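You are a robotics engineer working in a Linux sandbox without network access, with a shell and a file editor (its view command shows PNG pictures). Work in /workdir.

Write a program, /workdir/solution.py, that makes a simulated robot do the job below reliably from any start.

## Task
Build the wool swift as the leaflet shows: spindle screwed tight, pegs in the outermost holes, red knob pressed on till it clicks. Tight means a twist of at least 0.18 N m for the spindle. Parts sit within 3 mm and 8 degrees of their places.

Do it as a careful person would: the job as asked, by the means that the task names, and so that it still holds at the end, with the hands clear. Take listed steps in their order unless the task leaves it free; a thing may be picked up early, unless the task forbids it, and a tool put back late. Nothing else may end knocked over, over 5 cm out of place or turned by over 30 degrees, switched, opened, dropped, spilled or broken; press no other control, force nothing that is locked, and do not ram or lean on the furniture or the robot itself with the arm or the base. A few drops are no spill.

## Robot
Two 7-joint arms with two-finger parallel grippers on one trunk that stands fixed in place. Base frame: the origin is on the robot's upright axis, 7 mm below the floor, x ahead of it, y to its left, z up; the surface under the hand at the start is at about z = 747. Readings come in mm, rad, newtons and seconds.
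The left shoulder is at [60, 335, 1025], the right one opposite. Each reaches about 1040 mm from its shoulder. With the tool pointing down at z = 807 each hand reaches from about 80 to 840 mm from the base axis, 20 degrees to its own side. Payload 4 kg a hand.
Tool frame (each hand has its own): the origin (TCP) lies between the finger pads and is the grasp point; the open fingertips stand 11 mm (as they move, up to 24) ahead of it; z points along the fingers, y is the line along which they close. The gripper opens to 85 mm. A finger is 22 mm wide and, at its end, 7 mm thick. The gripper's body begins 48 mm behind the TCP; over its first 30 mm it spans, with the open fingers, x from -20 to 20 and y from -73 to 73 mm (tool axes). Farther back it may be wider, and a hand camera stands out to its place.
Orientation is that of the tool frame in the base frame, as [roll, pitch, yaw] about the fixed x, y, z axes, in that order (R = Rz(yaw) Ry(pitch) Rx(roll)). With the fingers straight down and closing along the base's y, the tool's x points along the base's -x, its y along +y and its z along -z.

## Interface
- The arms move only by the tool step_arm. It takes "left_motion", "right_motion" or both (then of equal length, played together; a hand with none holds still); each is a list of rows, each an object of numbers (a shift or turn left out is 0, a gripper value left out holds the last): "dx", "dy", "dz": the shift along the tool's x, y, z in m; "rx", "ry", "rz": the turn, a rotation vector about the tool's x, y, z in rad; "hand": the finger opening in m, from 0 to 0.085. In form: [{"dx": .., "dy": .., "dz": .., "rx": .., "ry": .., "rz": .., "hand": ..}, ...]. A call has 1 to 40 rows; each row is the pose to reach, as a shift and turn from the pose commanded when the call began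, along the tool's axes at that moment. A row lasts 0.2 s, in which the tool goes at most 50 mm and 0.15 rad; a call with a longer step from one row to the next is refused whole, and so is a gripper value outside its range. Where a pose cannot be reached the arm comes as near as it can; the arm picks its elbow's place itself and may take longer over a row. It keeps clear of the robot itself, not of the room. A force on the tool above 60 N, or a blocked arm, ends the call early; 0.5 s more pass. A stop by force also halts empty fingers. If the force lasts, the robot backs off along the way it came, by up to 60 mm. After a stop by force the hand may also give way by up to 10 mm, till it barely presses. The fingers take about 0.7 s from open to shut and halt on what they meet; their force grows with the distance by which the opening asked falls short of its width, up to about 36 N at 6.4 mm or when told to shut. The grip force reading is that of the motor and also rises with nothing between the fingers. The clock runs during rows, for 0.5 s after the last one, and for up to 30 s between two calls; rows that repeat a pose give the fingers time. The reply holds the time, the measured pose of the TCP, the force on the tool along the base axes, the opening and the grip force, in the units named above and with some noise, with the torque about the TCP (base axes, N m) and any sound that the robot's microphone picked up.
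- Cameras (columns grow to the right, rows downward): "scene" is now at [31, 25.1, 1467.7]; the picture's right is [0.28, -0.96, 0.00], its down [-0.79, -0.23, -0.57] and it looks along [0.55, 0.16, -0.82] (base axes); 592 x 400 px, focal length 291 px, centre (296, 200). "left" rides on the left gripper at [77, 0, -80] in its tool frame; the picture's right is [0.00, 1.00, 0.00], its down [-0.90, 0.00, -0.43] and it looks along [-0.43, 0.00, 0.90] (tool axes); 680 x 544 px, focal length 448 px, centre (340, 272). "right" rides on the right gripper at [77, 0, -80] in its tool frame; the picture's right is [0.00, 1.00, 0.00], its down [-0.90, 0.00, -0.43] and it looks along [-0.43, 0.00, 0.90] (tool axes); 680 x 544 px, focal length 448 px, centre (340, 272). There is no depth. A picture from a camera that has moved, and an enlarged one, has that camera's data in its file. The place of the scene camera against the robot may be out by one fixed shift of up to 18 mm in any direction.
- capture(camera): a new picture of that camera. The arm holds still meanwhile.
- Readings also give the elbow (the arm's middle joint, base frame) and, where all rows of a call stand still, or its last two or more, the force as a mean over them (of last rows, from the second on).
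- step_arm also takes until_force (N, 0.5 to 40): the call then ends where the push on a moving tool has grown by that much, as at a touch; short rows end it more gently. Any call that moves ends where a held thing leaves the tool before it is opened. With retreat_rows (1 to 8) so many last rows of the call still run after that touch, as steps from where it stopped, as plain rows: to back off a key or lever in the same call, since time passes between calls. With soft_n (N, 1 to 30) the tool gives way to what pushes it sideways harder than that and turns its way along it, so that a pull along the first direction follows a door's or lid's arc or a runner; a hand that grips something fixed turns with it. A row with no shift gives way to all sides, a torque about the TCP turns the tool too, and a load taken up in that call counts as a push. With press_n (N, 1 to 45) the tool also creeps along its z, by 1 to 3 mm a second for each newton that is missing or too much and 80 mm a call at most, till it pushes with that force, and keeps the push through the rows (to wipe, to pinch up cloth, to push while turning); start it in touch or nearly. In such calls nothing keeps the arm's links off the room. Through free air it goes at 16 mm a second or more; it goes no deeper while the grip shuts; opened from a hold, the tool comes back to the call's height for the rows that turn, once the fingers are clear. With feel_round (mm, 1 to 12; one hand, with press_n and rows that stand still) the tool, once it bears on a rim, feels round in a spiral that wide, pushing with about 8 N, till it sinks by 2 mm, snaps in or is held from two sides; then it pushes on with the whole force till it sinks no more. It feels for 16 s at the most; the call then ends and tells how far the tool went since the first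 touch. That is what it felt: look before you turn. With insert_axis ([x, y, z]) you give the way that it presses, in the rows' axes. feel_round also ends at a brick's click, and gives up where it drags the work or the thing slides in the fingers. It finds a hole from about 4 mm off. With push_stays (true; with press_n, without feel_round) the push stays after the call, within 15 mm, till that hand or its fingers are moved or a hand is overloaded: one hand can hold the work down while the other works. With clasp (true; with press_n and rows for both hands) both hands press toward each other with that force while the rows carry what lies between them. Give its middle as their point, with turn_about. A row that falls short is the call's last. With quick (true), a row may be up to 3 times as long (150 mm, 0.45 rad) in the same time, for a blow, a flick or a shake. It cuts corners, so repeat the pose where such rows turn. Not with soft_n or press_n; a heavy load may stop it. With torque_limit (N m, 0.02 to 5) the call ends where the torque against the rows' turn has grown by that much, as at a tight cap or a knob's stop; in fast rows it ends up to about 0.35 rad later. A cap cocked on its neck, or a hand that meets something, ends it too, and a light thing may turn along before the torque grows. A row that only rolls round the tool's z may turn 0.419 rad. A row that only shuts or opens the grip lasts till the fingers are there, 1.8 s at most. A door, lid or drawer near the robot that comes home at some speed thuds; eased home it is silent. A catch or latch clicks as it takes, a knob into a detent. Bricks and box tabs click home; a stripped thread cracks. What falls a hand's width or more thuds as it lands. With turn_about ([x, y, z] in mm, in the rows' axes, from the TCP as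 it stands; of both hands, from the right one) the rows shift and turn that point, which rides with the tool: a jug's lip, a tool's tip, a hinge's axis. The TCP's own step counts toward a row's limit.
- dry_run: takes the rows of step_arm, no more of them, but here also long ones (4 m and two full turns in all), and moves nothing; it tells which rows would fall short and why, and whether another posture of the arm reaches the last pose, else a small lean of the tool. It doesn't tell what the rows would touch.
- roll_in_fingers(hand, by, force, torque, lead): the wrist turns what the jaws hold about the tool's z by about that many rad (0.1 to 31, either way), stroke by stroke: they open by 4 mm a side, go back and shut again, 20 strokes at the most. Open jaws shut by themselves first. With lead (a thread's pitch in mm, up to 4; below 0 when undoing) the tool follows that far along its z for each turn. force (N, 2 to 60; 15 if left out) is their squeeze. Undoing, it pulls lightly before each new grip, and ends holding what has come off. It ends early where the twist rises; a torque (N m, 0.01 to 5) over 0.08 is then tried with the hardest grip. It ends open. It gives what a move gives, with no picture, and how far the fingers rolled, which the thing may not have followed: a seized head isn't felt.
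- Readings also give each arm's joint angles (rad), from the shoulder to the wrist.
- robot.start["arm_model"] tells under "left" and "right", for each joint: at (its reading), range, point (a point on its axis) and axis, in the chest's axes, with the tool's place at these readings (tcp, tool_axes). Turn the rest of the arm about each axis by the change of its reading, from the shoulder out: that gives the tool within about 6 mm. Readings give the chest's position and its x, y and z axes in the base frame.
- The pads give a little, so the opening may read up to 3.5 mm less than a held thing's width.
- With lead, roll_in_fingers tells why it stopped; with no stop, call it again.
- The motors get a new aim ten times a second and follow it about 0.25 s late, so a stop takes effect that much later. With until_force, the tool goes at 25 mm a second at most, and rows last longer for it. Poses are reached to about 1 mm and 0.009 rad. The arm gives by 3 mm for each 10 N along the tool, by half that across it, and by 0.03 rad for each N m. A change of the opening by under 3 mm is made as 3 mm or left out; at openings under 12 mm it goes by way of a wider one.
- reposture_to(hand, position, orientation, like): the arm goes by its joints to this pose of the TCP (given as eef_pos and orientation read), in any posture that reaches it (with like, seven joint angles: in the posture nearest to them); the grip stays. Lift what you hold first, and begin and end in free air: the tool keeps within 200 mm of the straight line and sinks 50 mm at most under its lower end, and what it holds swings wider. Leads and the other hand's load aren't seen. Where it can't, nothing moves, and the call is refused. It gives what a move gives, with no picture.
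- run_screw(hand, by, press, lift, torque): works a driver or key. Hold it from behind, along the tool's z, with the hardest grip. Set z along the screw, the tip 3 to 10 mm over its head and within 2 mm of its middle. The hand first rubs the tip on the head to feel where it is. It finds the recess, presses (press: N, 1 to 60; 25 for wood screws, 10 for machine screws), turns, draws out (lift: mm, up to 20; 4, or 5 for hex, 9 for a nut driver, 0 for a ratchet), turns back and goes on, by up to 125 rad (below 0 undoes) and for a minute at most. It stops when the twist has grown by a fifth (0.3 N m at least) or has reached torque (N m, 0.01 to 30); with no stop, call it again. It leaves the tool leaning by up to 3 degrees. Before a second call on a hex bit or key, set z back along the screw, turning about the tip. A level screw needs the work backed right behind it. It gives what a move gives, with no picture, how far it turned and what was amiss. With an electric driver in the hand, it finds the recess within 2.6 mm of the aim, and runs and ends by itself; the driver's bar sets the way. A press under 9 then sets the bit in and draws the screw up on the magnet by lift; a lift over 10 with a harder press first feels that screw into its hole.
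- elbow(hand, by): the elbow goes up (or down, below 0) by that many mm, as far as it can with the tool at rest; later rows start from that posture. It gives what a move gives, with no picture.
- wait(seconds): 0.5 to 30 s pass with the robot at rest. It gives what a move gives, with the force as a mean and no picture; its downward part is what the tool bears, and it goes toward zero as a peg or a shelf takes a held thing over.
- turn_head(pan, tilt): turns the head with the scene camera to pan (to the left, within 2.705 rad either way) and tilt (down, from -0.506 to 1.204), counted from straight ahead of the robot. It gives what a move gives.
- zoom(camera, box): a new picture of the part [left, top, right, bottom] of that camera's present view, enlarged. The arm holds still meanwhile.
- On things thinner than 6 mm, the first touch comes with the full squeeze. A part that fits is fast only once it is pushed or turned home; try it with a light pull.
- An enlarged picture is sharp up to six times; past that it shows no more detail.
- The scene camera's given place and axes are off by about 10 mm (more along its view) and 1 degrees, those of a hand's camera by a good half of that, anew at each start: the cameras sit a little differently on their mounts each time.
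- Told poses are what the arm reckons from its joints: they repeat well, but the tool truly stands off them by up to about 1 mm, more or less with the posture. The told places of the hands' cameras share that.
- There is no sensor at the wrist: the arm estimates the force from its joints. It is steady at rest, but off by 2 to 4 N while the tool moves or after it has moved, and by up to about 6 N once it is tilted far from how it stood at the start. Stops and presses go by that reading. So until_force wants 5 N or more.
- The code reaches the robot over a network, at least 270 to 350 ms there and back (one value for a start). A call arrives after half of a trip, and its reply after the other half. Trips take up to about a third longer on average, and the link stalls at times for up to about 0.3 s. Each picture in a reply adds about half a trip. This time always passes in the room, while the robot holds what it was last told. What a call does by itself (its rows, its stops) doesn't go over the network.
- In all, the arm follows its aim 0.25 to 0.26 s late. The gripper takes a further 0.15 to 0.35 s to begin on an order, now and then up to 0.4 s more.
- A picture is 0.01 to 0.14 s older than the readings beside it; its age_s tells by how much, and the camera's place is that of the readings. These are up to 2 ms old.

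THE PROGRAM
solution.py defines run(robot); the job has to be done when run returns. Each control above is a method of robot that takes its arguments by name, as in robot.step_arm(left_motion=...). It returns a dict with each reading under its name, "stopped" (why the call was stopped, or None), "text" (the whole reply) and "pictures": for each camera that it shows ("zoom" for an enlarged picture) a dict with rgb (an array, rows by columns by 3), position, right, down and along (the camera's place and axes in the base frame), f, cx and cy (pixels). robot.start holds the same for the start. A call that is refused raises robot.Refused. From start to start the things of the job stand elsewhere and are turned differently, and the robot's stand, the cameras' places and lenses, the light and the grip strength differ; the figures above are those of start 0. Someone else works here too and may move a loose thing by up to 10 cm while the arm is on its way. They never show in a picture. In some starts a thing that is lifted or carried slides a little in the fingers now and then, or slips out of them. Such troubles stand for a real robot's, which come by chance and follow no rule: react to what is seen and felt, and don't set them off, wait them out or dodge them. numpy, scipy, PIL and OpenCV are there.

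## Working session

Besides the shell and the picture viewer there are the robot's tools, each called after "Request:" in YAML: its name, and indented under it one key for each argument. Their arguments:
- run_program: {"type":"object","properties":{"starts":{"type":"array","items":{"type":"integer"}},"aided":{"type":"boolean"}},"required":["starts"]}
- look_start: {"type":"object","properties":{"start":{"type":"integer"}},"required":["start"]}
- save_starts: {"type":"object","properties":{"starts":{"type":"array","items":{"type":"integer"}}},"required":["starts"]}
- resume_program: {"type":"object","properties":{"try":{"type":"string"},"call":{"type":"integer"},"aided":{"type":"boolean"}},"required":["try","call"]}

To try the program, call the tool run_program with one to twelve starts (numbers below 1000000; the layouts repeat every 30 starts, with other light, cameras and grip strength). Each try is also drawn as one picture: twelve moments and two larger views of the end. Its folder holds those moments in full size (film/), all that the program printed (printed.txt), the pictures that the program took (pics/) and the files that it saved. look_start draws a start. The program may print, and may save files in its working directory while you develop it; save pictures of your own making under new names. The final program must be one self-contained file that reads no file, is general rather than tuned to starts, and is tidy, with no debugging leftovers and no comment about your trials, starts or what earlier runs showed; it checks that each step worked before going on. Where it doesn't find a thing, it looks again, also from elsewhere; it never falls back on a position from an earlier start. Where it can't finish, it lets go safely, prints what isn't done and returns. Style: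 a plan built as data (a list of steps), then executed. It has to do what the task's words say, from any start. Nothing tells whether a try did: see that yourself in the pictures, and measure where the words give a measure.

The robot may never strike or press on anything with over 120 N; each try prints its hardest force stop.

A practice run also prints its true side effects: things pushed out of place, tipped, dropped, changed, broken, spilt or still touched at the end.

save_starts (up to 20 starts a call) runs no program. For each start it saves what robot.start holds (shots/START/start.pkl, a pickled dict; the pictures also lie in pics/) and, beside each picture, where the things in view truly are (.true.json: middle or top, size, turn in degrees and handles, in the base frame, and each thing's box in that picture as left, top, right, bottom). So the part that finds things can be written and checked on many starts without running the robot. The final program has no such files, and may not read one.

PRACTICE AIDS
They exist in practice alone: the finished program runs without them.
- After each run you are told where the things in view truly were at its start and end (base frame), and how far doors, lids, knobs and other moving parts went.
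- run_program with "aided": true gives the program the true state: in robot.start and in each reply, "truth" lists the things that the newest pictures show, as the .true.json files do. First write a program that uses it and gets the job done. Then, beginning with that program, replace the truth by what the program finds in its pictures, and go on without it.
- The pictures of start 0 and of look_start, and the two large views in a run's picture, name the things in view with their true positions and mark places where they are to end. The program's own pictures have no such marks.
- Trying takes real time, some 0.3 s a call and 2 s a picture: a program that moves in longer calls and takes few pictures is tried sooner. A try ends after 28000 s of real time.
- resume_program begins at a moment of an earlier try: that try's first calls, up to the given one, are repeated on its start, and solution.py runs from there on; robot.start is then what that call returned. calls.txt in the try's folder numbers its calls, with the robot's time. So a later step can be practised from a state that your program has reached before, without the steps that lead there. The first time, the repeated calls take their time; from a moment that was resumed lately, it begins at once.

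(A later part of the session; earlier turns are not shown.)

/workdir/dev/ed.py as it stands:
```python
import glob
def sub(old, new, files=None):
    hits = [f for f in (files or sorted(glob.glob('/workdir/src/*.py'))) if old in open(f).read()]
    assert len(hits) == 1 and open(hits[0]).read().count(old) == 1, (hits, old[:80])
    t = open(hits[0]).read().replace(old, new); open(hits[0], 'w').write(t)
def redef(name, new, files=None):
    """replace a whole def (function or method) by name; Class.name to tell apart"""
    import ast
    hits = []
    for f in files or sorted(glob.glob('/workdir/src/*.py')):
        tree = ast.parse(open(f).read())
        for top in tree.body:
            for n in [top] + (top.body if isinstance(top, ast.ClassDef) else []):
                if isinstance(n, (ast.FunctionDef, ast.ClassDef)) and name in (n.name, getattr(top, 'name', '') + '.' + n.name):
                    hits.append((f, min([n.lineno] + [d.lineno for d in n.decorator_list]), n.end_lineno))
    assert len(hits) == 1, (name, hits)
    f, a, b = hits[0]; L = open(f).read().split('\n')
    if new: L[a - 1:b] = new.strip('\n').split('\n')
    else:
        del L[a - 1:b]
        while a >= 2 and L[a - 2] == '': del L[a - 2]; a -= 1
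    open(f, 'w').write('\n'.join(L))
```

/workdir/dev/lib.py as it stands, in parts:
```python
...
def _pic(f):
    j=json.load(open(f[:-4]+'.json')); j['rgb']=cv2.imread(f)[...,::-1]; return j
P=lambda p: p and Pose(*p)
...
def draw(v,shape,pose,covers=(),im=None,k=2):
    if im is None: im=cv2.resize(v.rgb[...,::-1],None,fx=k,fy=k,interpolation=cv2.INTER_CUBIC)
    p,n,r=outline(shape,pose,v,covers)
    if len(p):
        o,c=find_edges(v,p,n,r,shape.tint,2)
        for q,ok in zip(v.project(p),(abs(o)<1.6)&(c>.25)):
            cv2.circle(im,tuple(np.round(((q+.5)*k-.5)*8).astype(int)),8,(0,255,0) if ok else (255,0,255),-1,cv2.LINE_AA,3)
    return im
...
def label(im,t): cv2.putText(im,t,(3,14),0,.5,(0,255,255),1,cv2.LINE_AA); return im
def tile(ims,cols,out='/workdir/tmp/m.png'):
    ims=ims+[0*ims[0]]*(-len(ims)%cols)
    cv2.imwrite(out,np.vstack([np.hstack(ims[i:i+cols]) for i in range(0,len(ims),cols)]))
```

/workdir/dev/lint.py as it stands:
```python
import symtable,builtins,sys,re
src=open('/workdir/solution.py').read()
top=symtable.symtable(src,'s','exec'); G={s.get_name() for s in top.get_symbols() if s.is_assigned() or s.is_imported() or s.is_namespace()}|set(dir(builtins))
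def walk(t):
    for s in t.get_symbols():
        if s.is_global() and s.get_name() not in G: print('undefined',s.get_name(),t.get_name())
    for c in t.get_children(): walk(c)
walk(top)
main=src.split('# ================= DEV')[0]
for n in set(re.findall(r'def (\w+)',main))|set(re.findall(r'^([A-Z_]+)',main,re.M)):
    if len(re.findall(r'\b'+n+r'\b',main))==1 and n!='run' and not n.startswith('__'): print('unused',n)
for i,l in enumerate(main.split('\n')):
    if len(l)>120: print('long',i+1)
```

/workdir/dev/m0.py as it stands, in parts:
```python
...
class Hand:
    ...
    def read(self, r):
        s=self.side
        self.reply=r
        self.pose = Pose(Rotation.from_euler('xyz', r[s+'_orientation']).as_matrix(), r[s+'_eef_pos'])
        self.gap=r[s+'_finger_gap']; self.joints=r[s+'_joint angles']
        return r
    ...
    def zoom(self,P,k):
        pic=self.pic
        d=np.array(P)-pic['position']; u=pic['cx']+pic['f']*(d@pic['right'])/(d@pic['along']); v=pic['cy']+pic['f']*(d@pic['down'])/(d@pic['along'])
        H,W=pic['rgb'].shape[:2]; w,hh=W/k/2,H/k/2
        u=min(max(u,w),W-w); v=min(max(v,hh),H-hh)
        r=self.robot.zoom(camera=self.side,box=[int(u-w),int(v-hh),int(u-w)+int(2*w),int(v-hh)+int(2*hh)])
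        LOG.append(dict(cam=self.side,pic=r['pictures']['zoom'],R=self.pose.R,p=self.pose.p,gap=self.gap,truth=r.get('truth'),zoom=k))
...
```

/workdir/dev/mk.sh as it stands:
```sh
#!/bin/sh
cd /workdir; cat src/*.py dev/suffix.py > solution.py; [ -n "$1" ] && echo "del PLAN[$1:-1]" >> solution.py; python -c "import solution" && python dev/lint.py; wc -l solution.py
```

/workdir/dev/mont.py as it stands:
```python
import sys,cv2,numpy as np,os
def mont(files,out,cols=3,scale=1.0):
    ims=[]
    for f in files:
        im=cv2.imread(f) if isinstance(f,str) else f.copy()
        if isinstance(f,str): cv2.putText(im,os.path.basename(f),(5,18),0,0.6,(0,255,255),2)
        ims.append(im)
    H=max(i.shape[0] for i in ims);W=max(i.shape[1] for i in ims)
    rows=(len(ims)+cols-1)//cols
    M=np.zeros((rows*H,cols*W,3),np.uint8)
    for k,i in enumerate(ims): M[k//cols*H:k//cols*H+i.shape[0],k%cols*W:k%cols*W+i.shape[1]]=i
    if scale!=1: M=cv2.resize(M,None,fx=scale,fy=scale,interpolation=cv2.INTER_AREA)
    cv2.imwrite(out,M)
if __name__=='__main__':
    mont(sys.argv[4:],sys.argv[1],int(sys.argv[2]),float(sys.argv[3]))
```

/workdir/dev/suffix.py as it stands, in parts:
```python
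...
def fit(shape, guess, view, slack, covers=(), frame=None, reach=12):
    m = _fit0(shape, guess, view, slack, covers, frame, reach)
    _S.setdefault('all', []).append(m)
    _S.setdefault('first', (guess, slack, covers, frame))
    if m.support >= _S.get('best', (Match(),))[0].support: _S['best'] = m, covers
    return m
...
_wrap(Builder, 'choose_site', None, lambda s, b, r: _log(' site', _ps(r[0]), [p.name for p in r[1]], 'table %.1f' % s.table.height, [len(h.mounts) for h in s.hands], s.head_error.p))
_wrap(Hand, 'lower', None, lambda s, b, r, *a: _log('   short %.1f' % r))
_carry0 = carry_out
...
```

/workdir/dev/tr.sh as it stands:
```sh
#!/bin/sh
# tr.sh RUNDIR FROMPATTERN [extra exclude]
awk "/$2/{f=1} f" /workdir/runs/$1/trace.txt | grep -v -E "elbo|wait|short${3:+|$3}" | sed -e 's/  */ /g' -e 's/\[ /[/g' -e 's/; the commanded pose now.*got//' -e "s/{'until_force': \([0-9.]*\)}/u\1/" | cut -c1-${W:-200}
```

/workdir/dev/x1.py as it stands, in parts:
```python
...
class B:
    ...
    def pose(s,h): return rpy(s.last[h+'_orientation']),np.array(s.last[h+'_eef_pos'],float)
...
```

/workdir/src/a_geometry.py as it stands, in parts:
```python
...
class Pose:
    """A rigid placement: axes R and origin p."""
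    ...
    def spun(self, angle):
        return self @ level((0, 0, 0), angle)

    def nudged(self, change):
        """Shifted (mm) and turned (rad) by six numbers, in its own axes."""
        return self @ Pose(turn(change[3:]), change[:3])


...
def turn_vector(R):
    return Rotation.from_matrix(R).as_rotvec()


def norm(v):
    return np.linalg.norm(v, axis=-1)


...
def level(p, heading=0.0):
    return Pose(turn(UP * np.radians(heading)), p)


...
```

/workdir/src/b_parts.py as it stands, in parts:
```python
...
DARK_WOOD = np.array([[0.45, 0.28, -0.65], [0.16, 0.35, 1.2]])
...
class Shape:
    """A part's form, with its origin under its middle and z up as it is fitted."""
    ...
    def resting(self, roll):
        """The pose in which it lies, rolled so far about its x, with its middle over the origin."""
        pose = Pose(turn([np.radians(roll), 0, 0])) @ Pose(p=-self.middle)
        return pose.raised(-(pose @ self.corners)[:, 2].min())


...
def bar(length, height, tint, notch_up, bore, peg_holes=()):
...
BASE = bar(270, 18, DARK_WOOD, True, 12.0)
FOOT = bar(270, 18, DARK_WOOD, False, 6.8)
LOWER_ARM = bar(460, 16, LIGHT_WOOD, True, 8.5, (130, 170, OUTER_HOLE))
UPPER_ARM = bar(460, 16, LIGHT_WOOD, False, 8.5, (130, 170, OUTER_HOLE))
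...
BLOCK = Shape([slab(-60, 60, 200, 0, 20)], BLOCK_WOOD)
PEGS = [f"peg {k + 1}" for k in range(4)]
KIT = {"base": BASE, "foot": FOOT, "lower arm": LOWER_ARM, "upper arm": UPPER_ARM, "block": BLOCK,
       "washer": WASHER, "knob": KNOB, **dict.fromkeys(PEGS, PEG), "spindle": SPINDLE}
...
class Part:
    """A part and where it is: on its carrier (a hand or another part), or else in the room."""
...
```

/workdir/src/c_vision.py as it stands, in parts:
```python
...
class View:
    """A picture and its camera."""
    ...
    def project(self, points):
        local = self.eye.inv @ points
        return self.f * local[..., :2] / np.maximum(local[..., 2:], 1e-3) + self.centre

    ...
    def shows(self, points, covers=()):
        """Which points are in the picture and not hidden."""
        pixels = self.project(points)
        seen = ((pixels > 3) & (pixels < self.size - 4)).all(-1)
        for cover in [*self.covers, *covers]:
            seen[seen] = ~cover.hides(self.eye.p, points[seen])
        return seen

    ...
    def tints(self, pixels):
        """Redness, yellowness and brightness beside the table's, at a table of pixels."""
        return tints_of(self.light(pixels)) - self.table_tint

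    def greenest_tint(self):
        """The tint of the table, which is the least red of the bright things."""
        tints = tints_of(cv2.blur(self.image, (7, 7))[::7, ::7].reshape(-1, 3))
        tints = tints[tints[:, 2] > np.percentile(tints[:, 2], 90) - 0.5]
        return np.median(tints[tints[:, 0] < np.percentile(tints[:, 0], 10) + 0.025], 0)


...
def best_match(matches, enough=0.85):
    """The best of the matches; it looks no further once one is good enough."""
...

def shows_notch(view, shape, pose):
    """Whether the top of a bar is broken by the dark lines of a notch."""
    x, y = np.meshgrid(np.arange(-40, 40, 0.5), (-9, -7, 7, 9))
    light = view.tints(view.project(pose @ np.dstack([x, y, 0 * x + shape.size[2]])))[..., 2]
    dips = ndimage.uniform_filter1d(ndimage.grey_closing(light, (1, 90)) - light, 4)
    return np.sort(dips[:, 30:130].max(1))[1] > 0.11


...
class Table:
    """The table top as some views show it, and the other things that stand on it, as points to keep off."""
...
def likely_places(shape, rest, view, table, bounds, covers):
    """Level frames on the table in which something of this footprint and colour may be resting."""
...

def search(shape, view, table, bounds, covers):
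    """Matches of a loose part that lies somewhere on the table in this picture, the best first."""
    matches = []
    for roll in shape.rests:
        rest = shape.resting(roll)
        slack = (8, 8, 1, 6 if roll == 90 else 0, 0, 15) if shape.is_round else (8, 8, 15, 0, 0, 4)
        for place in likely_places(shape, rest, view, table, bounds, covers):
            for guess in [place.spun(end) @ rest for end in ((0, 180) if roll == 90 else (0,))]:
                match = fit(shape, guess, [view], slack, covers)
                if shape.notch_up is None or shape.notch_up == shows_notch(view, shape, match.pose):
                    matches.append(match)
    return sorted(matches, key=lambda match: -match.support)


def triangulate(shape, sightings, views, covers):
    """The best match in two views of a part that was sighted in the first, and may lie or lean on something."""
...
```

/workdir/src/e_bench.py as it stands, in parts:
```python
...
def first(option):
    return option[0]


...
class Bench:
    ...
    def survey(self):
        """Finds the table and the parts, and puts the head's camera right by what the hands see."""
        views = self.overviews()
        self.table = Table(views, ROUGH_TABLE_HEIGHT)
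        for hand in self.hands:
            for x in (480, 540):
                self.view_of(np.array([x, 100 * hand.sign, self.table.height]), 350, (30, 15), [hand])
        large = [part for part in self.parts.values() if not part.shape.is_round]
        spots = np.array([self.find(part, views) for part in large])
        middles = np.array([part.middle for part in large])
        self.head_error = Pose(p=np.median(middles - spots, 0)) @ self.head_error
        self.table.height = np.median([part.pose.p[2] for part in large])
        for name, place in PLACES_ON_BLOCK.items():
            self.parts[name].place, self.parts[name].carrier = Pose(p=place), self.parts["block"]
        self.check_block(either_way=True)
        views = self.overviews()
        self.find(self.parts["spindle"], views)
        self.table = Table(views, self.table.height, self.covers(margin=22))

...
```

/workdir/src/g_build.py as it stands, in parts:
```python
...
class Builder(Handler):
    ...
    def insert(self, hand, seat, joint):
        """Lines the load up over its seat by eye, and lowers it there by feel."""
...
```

```bash
cd /workdir && sed -i "s/lambda s, b, r, \*a: _log('   short/lambda s, b, r, *a, **k: _log('   short/" dev/suffix.py; W=170 dev/tr.sh 033_start21 "STEP lay" "see (peg|knob|washer|block|upper|lower|foot)|examine (block|upper|lower|foot)" | head -40; echo; W=170 dev/tr.sh 033_start3 "STEP find" "see (peg|knob|washer|block|upper|lower)" | head -50
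```

```text
73 175 STEP lay the base where there is room cpu 36
73 175 site [485. -30. 746.6] h15.0 t0.0 [] table 746.6 [5, 7] [2.9 5.6 3.2]
73 175 pick base
77 198 see base ok 0.74 [438.2 -79.7 746.6] h57.4 t0.0 d [-0.4 0.1 -0.4] [0.5 -0.3 0. ] ERR [0.2 0.3 1.6]
82 209 step r [418.6, -109.3, 771.8] F [-0.2, -2.4, 1.1] g 52.5 u8 
85 214 step r [419.1, -109.0, 772.3] F [0.4, -1.2, -0.2] g 30.1 
86 216 step r [419.4, -108.8, 802.6] F [-0.6, -1.0, 0.3] g 19.5 ['stopped in row 5 (right hand): the held thing left the tool; the commanded pose is now the measured one'
86 216 TROUBLE the right hand was stopped: stopped in row 5 (right hand): the held thing left the tool; the commanded pose is now the measured one
93 226 see base FAIL 0.47 [438.1 -79.4 777. ] h57.7 t0.3 d [-0.3 -0.1 -0. ] [-0. 0. 0.2] 
95 230 examine base [438.3 -79.3 766.6] True [438.2 -81. 746.5] h57.6 t0.3 ERR [1.3 1. 1.5] yaw -122 tilt 0
97 234 see spindle ok 0.98 [333.2 -253.6 763.4] h96.6 t86.3 d [0.1 0.6 -2.7] [-0. 0.2 -0.5] ERR [0.3 0.6 2.2]
97 234 examine spindle [377.1 -248.5 766.6] True [333.2 -253.6 763.4] h96.6 t86.3 ERR [0.3 0.6 2.2] yaw 97 tilt 90
110 260 site [485. -30. 746.6] h15.0 t0.0 [] table 746.6 [7, 7] [2.9 5.6 3.2]
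110 260 pick base
113 273 see base ok 0.73 [437.7 -81.1 746.6] h57.7 t0.0 d [-0.6 -0.1 0.1] [0.2 -0.1 0. ] ERR [0.7 0.9 1.6]
116 282 step r [418.8, -110.6, 771.9] F [2.1, -1.0, -0.7] g 51.8 u8 
117 284 step r [418.8, -110.5, 771.9] F [2.7, -0.8, -0.3] g 30.1 
118 286 step r [418.9, -110.5, 802.3] F [1.6, -0.7, -0.5] g 0.0 ['stopped in row 5 (right hand): the held thing left the tool; the commanded pose is now the measured one'
118 286 TROUBLE the right hand was stopped: stopped in row 5 (right hand): the held thing left the tool; the commanded pose is now the measured one
125 296 see base FAIL 0.51 [438. -81.3 776.6] h57.4 t0.1 d [0.2 -0.2 -0. ] [-0. 0. 0.1] 
127 300 examine base [437.8 -81.1 766.6] True [438. -82.7 746.4] h57.4 t0.2 ERR [1. 0.3 1.4] yaw -123 tilt 0
129 303 see spindle ok 0.99 [333.2 -253.7 763.4] h96.7 t86.5 d [0.1 -0.1 0.1] [-0. 0.1 0. ] ERR [0.4 0.5 2.2]
129 303 examine spindle [377.3 -248.4 766.6] True [333.2 -253.7 763.4] h96.7 t86.5 ERR [0.4 0.5 2.2] yaw 97 tilt 90
141 328 site [485. -30. 746.6] h15.0 t0.0 [] table 746.6 [7, 7] [2.9 5.6 3.2]
141 328 pick base
143 340 see base ok 0.75 [437.8 -82.9 746.6] h57.5 t0.0 d [-0.2 -0.2 0.2] [0.2 -0.1 0. ] ERR [0.8 0.1 1.6]
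146 349 step r [419.0, -112.0, 772.3] F [-0.7, -0.6, 0.8] g 52.5 u8 
147 351 step r [419.0, -111.9, 772.7] F [0.1, -1.1, 1.0] g 30.1 
148 353 picked right [419.3 -112.3 802.5] h57.5 t0.1 twist 31/26
151 357 see base HELD ok 0.99 [483.7 -29.7 781.1] h15.5 t0.2 d [-0.6 0.1 0.5] [-0. -0.3 0. ] ERR [-0.3 0.3 1.1]
153 362 step r [451.8, -39.3, 772.6] F [0.8, -1.0, 1.4] g 30.1 u8 
156 366 see base FAIL 0.76 [484.9 -30.8 746.6] h14.8 t0.0 d [-0.1 -0.8 -0. ] [0. 0. -0.2] ERR [-0.1 0.2 1.6]
160 372 see base ok 1.00 [485.2 -30.5 746.6] h14.8 t0.0 d [0.2 -0.5 0. ] [0. 0. -0.2] ERR [0.2 0.5 1.6]
160 372 examine base [485. -30. 766.6] True [485.2 -30.5 746.6] h14.8 t0.0 ERR [0.2 0.5 1.6] yaw -165 tilt 0
160 372 STEP cross the foot over the base cpu 67
160 372 pick foot
170 394 step l [382.4, 109.3, 771.0] F [-1.5, -1.7, 1.1] g 52.5 u8 
175 402 step l [382.4, 109.7, 772.1] F [-1.3, -1.6, 0.3] g 30.1 
176 404 picked left [382.3 109.8 802. ] h-9.6 t0.0 twist 7/25
176 404 insert foot

4 3 STEP find the parts cpu 0
8 18 turn r [459.7, -510.0, 1017.3] F [1.7, -1.5, -1.2] g 85.3 {'pan': 0.05, 'tilt': 0.9} 
31 65 examine base [505.2 -37.4 755.3] True [470.9 -31.6 749.8] h41.4 t0.2 ERR [1.9 0.4 -0.2] yaw 41 tilt 0
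40 89 examine foot [390.9 383.8 756.2] False 
47 112 examine foot [372. 297.4 758. ] False 
51 123 examine foot [612. 436.1 753.2] False 
58 137 examine foot [477.5 107.6 754.7] True [441.6 108.1 749.9] h10.7 t0.2 ERR [0.6 0.1 -0.1] yaw -169 tilt 0
63 155 examine lower arm [468.9 295.7 756. ] False 
67 168 examine lower arm [350. -500. 747.] False 
73 180 examine lower arm [550. -500. 747.] False 
79 194 examine lower arm [750. -500. 747.] False 
81 202 examine lower arm [350. -280. 747.] False 
88 221 examine lower arm [550. -280. 747.] False 
90 226 examine lower arm [750. -280. 747.] False 
92 232 examine lower arm [350. -60. 747.] False 
94 235 examine lower arm [550. -60. 747.] False 
99 243 examine lower arm [750. -60. 747.] False 
107 268 examine lower arm [350. 160. 747.] False 
114 291 examine lower arm [550. 160. 747.] True [457.3 288.1 749.1] h178.1 t0.1 ERR [0.3 0.1 -0.9] yaw -2 tilt 0
120 318 repo l [459.6, 509.9, 1017.0] F [0.1, 0.1, -2.3] g 85.3 {'hand': 'left', 'position': [460.0, 510.0, 1017.0], 'like': [-0.4, 0.35, 0.0, 1.55, 0.0, 1.25, 2.0], 'ori
122 320 examine upper arm [483.1 404.1 758.6] True [472.1 394.2 749.4] h12.8 t0.1 ERR [0.1 -0.8 -0.6] yaw 13 tilt 180
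128 340 examine block [400.5 -432.2 762.2] True [421. -359. 753.2] h102.1 t1.6 ERR [1. -1.2 0.2] yaw -78 tilt 0
132 357 repo r [460.3, -510.2, 1016.7] F [1.9, 0.5, 1.5] g 85.3 {'hand': 'right', 'position': [460.0, -510.0, 1017.0], 'like': [-0.4, 0.35, 0.0, 1.55, 0.0, 1.25, 2.0], 'o
138 372 turn r [460.4, -509.9, 1017.9] F [1.7, -1.4, -0.2] g 85.3 {'pan': 0.05, 'tilt': 0.9} 
150 391 examine spindle [584.9 -312.3 768.5] True [573.8 -329.5 771.5] h164.9 t87.1 ERR [1.4 -1.6 1.2] yaw 166 tilt 90
150 391 STEP lay the base where there is room cpu 63
150 391 site [425. 15. 749.8] h15.0 t0.0 [] table 749.8 [7, 7] [-34.3 5.8 3.5]
150 391 pick base
153 407 see base ok 0.98 [470.6 -32.2 749.8] h41.4 t0.0 d [-0.4 -0.7 0. ] [-0.2 0.1 -0. ] ERR [1.6 -0.2 -0.2]
156 415 step r [443.5, -55.3, 775.5] F [1.0, -0.7, -0.1] g 52.5 u8 
158 418 step r [444.5, -55.6, 775.3] F [2.1, -1.5, -0.2] g 29.9 
159 419 picked right [444.4 -55.6 805.5] h41.4 t0.5 twist -10/6
162 423 see base HELD ok 0.99 [424.1 14.8 784. ] h15.1 t0.2 d [-0.9 -0.1 -0.1] [-0. 0.1 -0. ] ERR [0. -0.1 0. ]
164 428 step r [392.2, 6.4, 775.3] F [1.7, -0.6, 2.6] g 29.9 u8 
167 432 see base FAIL 0.76 [426. 15.4 749.8] h15.1 t0.0 d [1. 0.4 -0. ] [0. 0. 0.1] ERR [1. -0.6 -0.2]
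170 438 see base ok 1.00 [427.1 14.9 749.8] h15.1 t0.0 d [2.1 -0.1 0. ] [0. 0. 0.1] ERR [2.1 -1.1 -0.2]
170 438 examine base [425. 15. 769.8] True [427.1 14.9 749.8] h15.1 t0.0 ERR [2.1 -1.1 -0.2] yaw 15 tilt 0
170 438 STEP cross the foot over the base cpu 71
170 438 pick foot
175 451 see foot ok 0.87 [441.5 108.3 749.8] h10.6 t0.0 d [-0.1 0.2 -0.1] [0.1 0.2 -0.1] ERR [0.5 0.3 -0.2]
178 459 step l [387.4, 98.0, 775.3] F [-0.3, -0.7, -1.1] g 52.5 u8 
179 461 step l [387.3, 97.9, 775.7] F [-0.4, -0.7, -1.2] g 29.9 
180 462 picked left [387.6 98.1 805.8] h11.0 t0.1 twist 32/47
180 462 insert foot
182 467 see foot HELD ok 1.00 [538.3 -50.6 838.2] h-75.4 t0.3 d [0.2 0.2 0.5] [0. -0.3 0.1] ERR [-0.7 -0.7 0.2]
182 467 see base ok 0.91 [424.3 15.9 749.9] h15.3 t0.0 d [-2.7 1. 0.1] [0. 0. 0.2] ERR [-0.7 -0.1 -0.1]
188 480 step l [409.8, 68.9, 775.9] F [0.1, -0.1, -2.3] g 29.9 u7.0 ["stopped in row 18 (left hand): touch"]
189 482 step l [409.8, 69.0, 775.8] F [0.3, -0.4, -1.9] g 29.9 u7.0 ["stopped in row 4 (left hand): touch"]
189 482 Traceback (most recent call last):
 File "solution.py", line 1667, in run
```

```bash
cd /workdir && grep -n "capture\|zoom" runs/033_start3/calls.txt | awk '{print $1,$2,$3,$4,$5}' | sed -n 18,28p; ls runs/033_start3/pics | grep png | tr '\n' ' '
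```

```text
47:47 112.3 s capture 
49:49 120.1 s capture 
51:51 123.2 s capture 
55:55 132.8 s capture 
58:58 137.2 s capture 
63:63 155.7 s capture 
67:67 168.8 s capture 
70:70 174.2 s capture 
73:73 180.7 s capture 
76:76 186.9 s capture 
79:79 194.5 s capture 
000_left.png 000_right.png 000_scene.png 002_left.png 004_right.png 012_scene.png 013_zoom.png 014_zoom.png 015_zoom.png 016_zoom.png 017_zoom.png 020_left.png 027_left.png 033_right.png 035_right.png 038_right.png 040_right.png 045_left.png 053_left.png 059_left.png 063_left.png 066_left.png 068_left.png 073_left.png 076_left.png 084_left.png 089_right.png 093_right.png 096_right.png 100_right.png 103_right.png 106_right.png 114_right.png 116_right.png 119_right.png 121_right.png 123_right.png 126_right.png 131_left.png 136_left.png 141_left.png 144_left.png 148_left.png 154_left.png 157_right.png 161_right.png 169_right.png 173_scene.png 174_zoom.png 175_zoom.png 176_zoom.png 177_zoom.png 178_zoom.png 181_right.png 184_right.png 188_right.png 197_right.png 203_right.png 206_right.png 211_left.png 219_left.png 
```

```bash
cd /workdir/runs/033_start3/pics && python /workdir/dev/mont.py /workdir/tmp/m.png 4 0.7 014_zoom.png 053_left.png 063_left.png 068_left.png 084_left.png 089_right.png 144_left.png 148_left.png
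```

```text
(no output)
```

View /workdir/tmp/m.png

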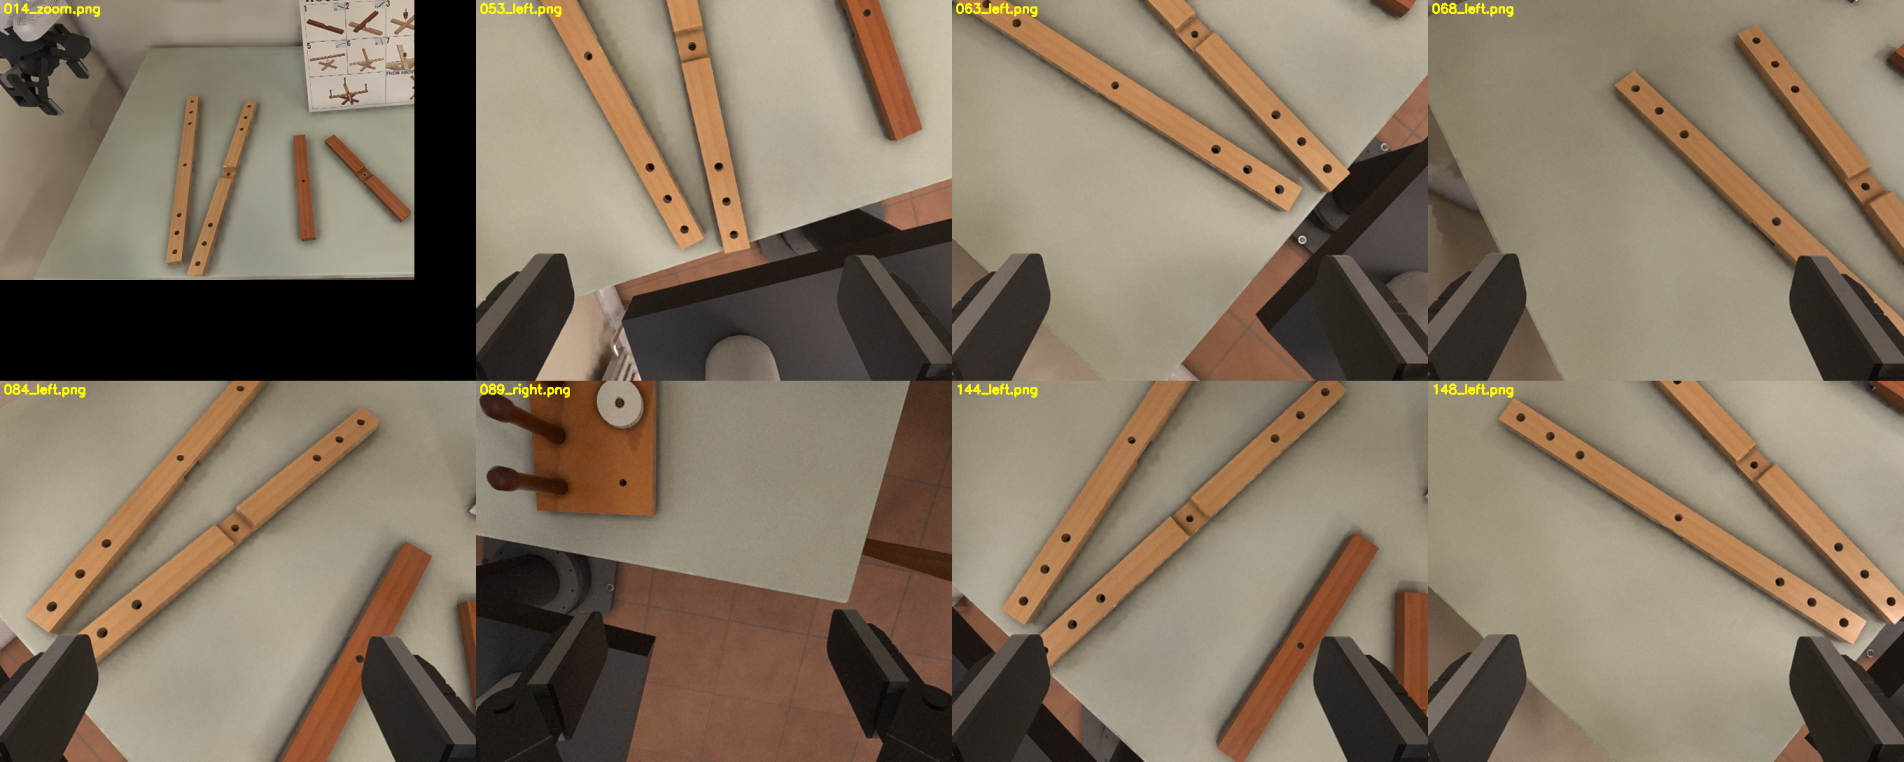

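```bash
cd /workdir && cat >> dev/lib.py <<'E'
def loadstate(run,name='state2'):
    st=pickle.load(open(f'/workdir/runs/{run}/{name}.pkl','rb')); T=Table.__new__(Table); T.__dict__=st['table']; st['T']=T; return st
def picview(run,name,st=None,tint=None):
    j=_pic(f'/workdir/runs/{run}/pics/{name}.png'); v=View(j); v.rgb=j['rgb']; v.table_tint=v.greenest_tint() if tint is None else tint
    if st and name[-4:] in('left','ight'):
        m,t,_=st['hands'][name[-1:]=='t' and name[-2]=='h']; v.table_tint=np.median(t,0)
        if m: v.eye=v.eye.nudged(np.median(m,0))
    return v
E
cat > tmp/c.py <<'E'
exec(open('/workdir/dev/lib.py').read())
run='033_start3'; st=loadstate(run); T=st['T']; T.height=747
print(np.array(st['hands'][0][1]))
v=picview(run,'084_left',st); print(v.greenest_tint())
true=level((457,288,750),-2)
print('tint',v.tints(v.project(true@np.array([[(x,8,16) for x in (-100,-60,60,100)]]))))
pt=np.array([468.9,295.7,756])
for pl in likely_places(LOWER_ARM,LOWER_ARM.resting(0),v,T,(pt-320,pt+320),[]):
    m=fit(LOWER_ARM,pl@LOWER_ARM.resting(0),[v],(8,8,15,0,0,4)); print(pl.p,pl.heading,m.pose.p,m.support,shows_notch(v,LOWER_ARM,m.pose))
z0=picview(run,'013_zoom'); z=picview(run,'014_zoom',tint=z0.table_tint)
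for sh in (FOOT,LOWER_ARM): print([(m.pose.p.round(),round(m.support,2)) for m in search(sh,z,T,T.bounds,[])])
print(z.tints(np.array([[(268,200),(340,200),(432,230)]],float)))
E
python tmp/c.py
```

```text
[[0.04 0.12 5.24]
 [0.04 0.12 5.21]
 [0.04 0.13 5.11]
 [0.04 0.12 5.18]
 [0.04 0.12 5.07]]
[0.04 0.13 5.08]
tint [[[ 0.26  0.26 -0.2 ]
  [ 0.28  0.26 -0.24]
  [ 0.29  0.3  -0.31]
  [ 0.3   0.3  -0.33]]]
[496.9 287.7 747. ] 178.0 [497.25 286.61 749.53] 0.6275922192032946 False
[412.9 383.7 747. ] 12.0 [413.42 381.7  748.72] 0.1592767414129894 False
[469.9 395.7 747. ] 12.0 [472.47 394.77 749.33] 0.8655172413793103 False
[700.9 284.7 747. ] 0.0 [701.01 280.32 749.24] 0.28467881386237226 False
[223.9 341.7 747. ] 12.0 [219.24 338.66 747.05] 0.34754452840155536 True
[(array([373., 298., 747.]), np.float64(0.62)), (array([390., 383., 749.]), np.float64(0.6)), (array([456., 104., 750.]), np.float64(0.57)), (array([599., 293., 744.]), np.float64(0.51)), (array([616., 438., 743.]), np.float64(0.5))]
[(array([470., 295., 749.]), np.float64(0.48)), (array([502., 296., 745.]), np.float64(0.46)), (array([267., 353., 752.]), np.float64(0.32))]
[[[ 0.28  0.28 -0.27]
  [ 0.28  0.27 -0.2 ]
  [ 0.51  0.37 -0.6 ]]]
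```

```bash
cd /workdir && cat > tmp/e.py <<'E'
import sys; sys.path.insert(0,'/workdir/dev')
from ed import *
redef('search','''
def search(shape, view, table, bounds, covers):
    """Matches of a loose part that lies somewhere on the table in this picture, the best first."""
    matches = []
    for roll in shape.rests:
        rest = shape.resting(roll)
        slack = (8, 8, 1, 6 if roll == 90 else 0, 0, 15) if shape.is_round else (8, 8, 15, 0, 0, 4)
        slides = [Pose(p=(x, 0, 0)) for x in ((0,) if shape.is_round else (0, 20, -20, 40, -40))]
        for place in likely_places(shape, rest, view, table, bounds, covers):
            for guess in [place.spun(end) @ rest for end in ((0, 180) if roll == 90 else (0,))]:
                match = best_match(fit(shape, guess @ slide, [view], slack, covers) for slide in slides)
                if shape.notch_up is None or shape.notch_up == shows_notch(view, shape, match.pose):
                    matches.append(match)
    return sorted(matches, key=lambda match: -match.support)
''')
sub('''KIT = {"base": BASE, "foot": FOOT, "lower arm": LOWER_ARM, "upper arm": UPPER_ARM,''','''KIT = {"lower arm": LOWER_ARM, "upper arm": UPPER_ARM, "base": BASE, "foot": FOOT,''')
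E
python tmp/e.py; cat > tmp/c.py <<'E'
exec(open('/workdir/dev/lib.py').read())
run='033_start3'; st=loadstate(run); T=st['T']; T.height=747
v=picview(run,'084_left',st); pt=np.array([468.9,295.7,756])
print([(m.pose.p.round(),round(float(m.support),2)) for m in search(LOWER_ARM,v,T,(pt-320,pt+320),[])])
z0=picview(run,'013_zoom'); z=picview(run,'014_zoom',tint=z0.table_tint); im=None
for sh,c in ((FOOT,(456,104)),(LOWER_ARM,(480,295)),(UPPER_ARM,(483,404)),(BASE,(505,-37))):
    M=search(sh,z,T,T.bounds,[]); print([(m.pose.p.round(),round(float(m.support),2)) for m in M])
    im=draw(z,sh,min(M,key=lambda m:norm(m.pose.p[:2]-c)).pose,im=im)
cv2.imwrite('tmp/m.png',im[200:,400:])
E
python tmp/c.py
```

```text
[(array([457., 288., 750.]), 0.86), (array([180., 330., 747.]), 0.66)]
[(array([373., 298., 747.]), 0.62), (array([390., 383., 749.]), 0.6), (array([456., 104., 750.]), 0.57), (array([601., 430., 752.]), 0.53), (array([599., 293., 744.]), 0.51)]
[(array([466., 295., 750.]), 0.57), (array([231., 344., 755.]), 0.38)]
[(array([485., 406., 748.]), 0.61), (array([485., 406., 748.]), 0.6)]
[]Traceback (most recent call last):
  File "/workdir/tmp/c.py", line 8, in <module>
    im=draw(z,sh,min(M,key=lambda m:norm(m.pose.p[:2]-c)).pose,im=im)
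                 ~~~^^^^^^^^^^^^^^^^^^^^^^^^^^^^^^^^^^^^^
ValueError: min() iterable argument is empty
```

View /workdir/tmp/m.png

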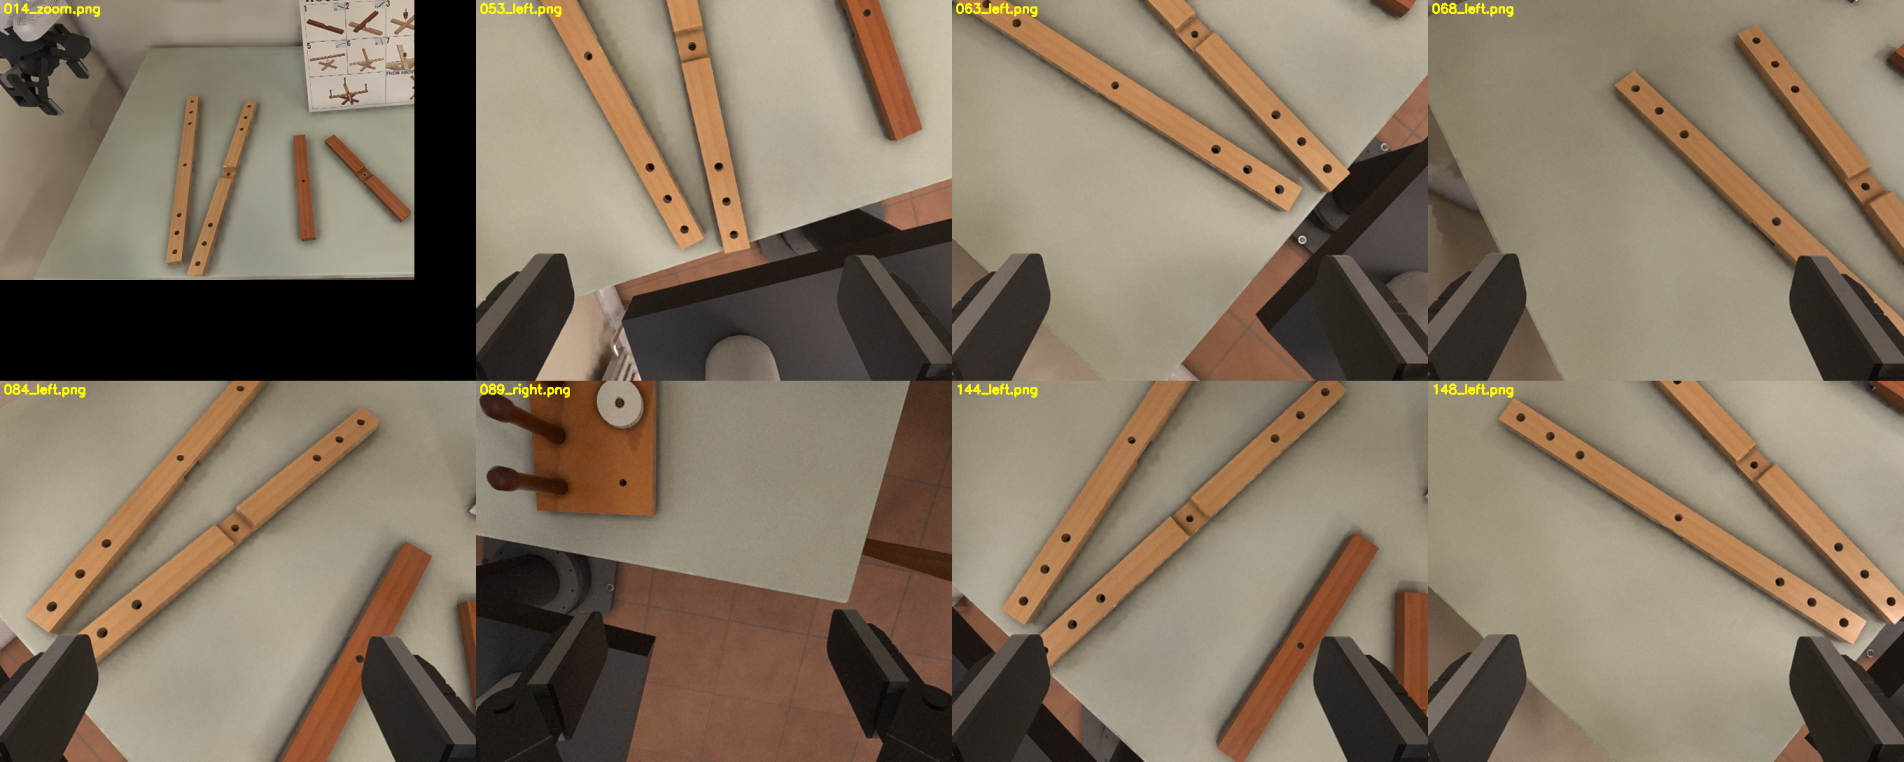

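```bash
cd /workdir && sed -i 's/,(BASE,(505,-37))//' tmp/c.py && python tmp/c.py >/dev/null
```

```text
(no output)
```

View /workdir/tmp/m.png

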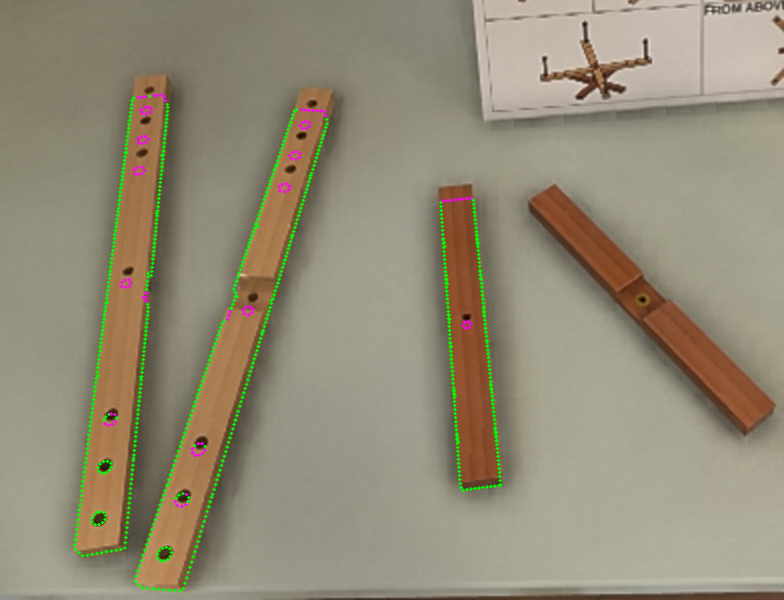

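```bash
cd /workdir && cat > tmp/e.py <<'E'
import sys; sys.path.insert(0,'/workdir/dev')
from ed import *
sub('''def shows_notch(''','''def camera_error(views, bars, shift):
    """What puts a camera right, so that its views show the bars where they are; the shift does so roughly."""
    whole = Shape([bar.pose @ piece for bar in bars for piece in bar.shape.pieces], DARK_WOOD)
    views = sorted(views, key=lambda view: -view.shows(whole.corners).sum())[:2]
    pose = Pose(p=-shift)
    for reach in (20, 10):
        pose = fit(whole, pose, views, (20, 20, 20, 2, 2, 2), frame=views[0].eye, reach=reach).pose
    return pose.inv


def shows_notch(''')
sub('''        middles = np.array([part.middle for part in large])
        self.head_error = Pose(p=np.median(middles - spots, 0)) @ self.head_error
''','''        shift = np.median([part.middle for part in large] - spots, 0)
        self.head_error = camera_error(views, large[:4], shift) @ self.head_error
''')
E
python tmp/e.py; cat > tmp/c.py <<'E'
exec(open('/workdir/dev/lib.py').read())
ims=[]
for d in sorted(glob.glob('runs/033*')+glob.glob('runs/027*')):
    run=d[5:]; st=loadstate(run); Z=sorted(glob.glob(d+'/pics/*zoom.png'))[:5]
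    V=[picview(run,os.path.basename(z)[:-4]) for z in Z]
    for v in V: v.table_tint=V[0].table_tint
    bars=[Part(n,KIT[n],P(st['parts'][n][0])) for n in list(KIT)[:4]]
    E_=[camera_error(V,bars,st['head'][1]+o) for o in np.array([(0,0,0),(15,0,0),(-10,8,5)])]
    print(run,st['head'][1],np.degrees(turn_vector(E_[0].R)),[e@(750,0,750)-(750,0,750) for e in E_])
    for v in V[:1]:
        v.eye=E_[0]@v.eye; im=None
        for b in bars+[Part('',BLOCK,P(st['parts']['block'][0]))]: im=draw(v,b.shape,b.pose,im=im,k=1)
        ims.append(label(im,run))
tile(ims[-6:],3)
E
python tmp/c.py
```

```text
027_start12 [ -2.92 -19.77  -0.27] [-0.43  0.17 -0.66] [array([  5.56, -12.94, -19.98]), array([  6.3 , -12.2 , -22.59]), array([  4.37, -13.85, -16.74])]
027_start13 [  1.25 -12.07  -6.62] [ 0.12  0.1  -1.06] [array([ -3.98, -14.59,  -7.61]), array([ -2.95, -13.81, -10.62]), array([ -5.06, -15.21,  -4.75])]
027_start21 [4.53 6.06 2.43] [-0.37 -0.27  0.57] [array([-1.51,  8.96,  8.75]), array([-0.25,  9.87,  4.14]), array([-1.96,  8.52, 11.23])]
027_start6 [-28.46 -30.91  -2.9 ] [-0.38  0.82 -0.97] [array([-15.56, -21.2 , -37.61]), array([-14.98, -20.52, -39.59]), array([-16.69, -21.82, -34.88])]
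027_start9 [-15.03  14.23  -9.3 ] [-0.53  0.11  1.15] [array([-23.84,  15.87,   4.7 ]), array([-23.7 ,  15.87,   4.08]), array([-24.05,  16.09,   5.75])]
033_start10 [ 10.28 -17.18 -16.37] [-0.74 -0.07 -0.09] [array([ 16.13, -13.41, -24.35]), array([ 16.79, -12.98, -25.76]), array([ 15.57, -13.74, -22.82])]
033_start13 [  1.36 -11.82  -6.62] [ 0.06  0.11 -1.07] [array([ -3.7 , -14.27,  -7.78]), array([ -2.54, -13.39, -11.07]), array([ -4.88, -14.96,  -4.67])]
033_start21 [2.95 5.62 3.18] [-0.45 -0.23  0.55] [array([-0.89,  8.95,  8.15]), array([-0.44,  9.63,  4.77]), array([-1.15,  8.55, 10.32])]
033_start3 [-34.32   5.84   3.53] [-0.48  0.08 -0.12] [array([ -0.81,   8.12, -37.31]), array([  0.1 ,   9.21, -41.55]), array([ -3.29,   6.59, -32.24])]
033_start4 [ -6.37  -4.9  -14.46] [-0.98  0.47 -0.37] [array([ -7.71,  -5.77, -13.15]), array([ -7.89,  -5.8 , -13.51]), array([ -7.96,  -5.75, -12.39])]
033_start9 [-15.06  14.68  -8.96] [-0.49  0.02  1.12] [array([-23.78,  16.17,   4.71]), array([-23.54,  16.25,   4.03]), array([-24.01,  16.39,   5.78])]
```

View /workdir/tmp/m.png

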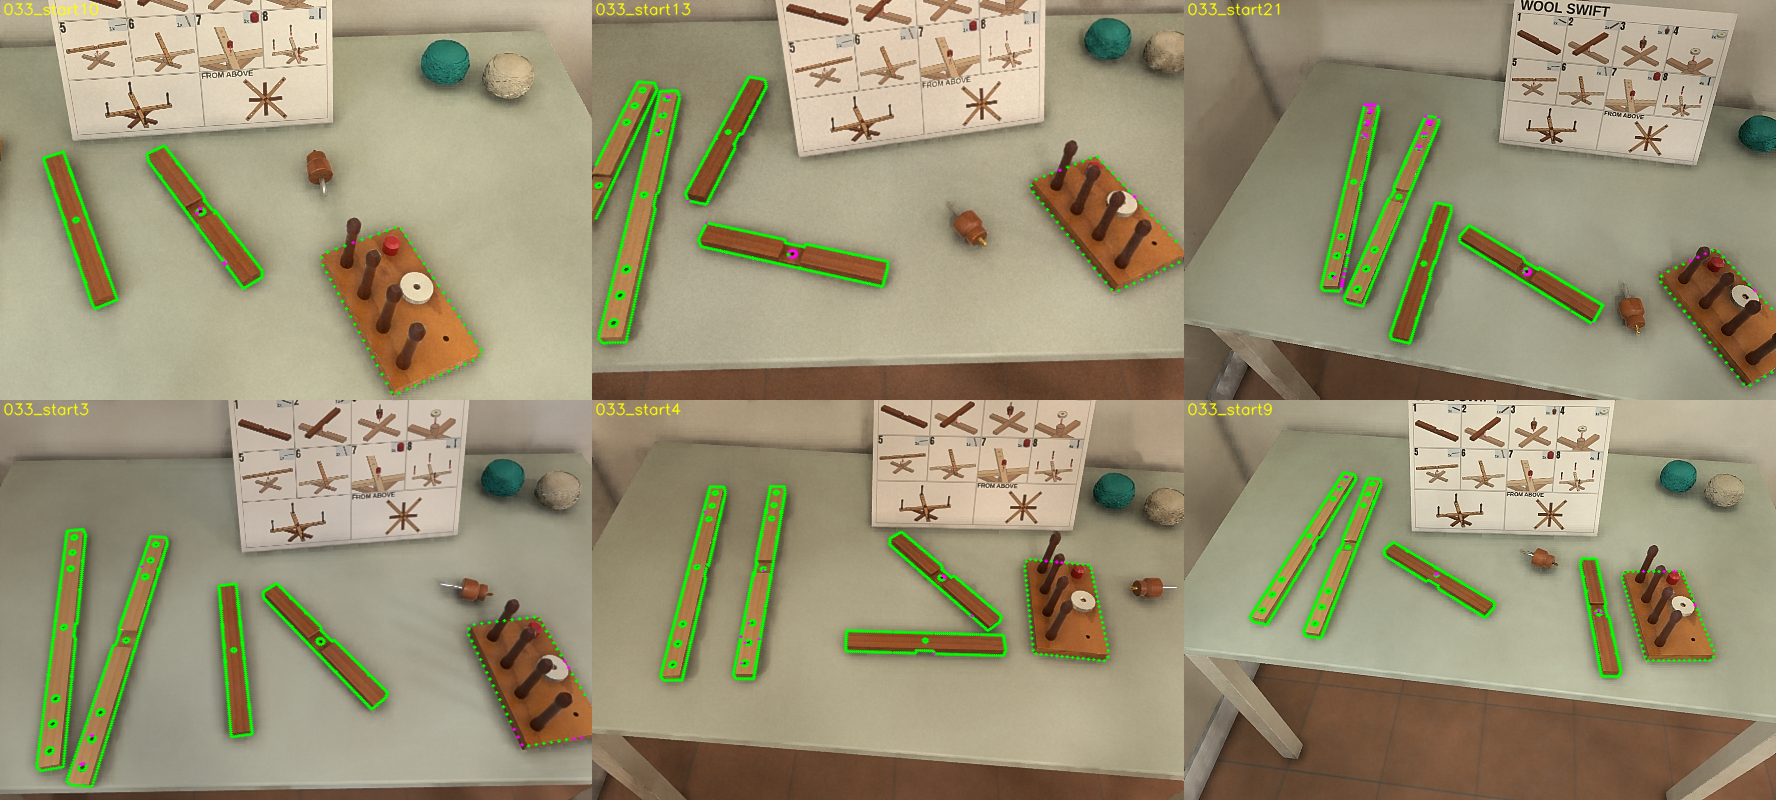

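```bash
cd /workdir && sh dev/mk.sh; echo "ATTEMPTS = 5" >> solution.py
```

```text
1680 solution.py
```

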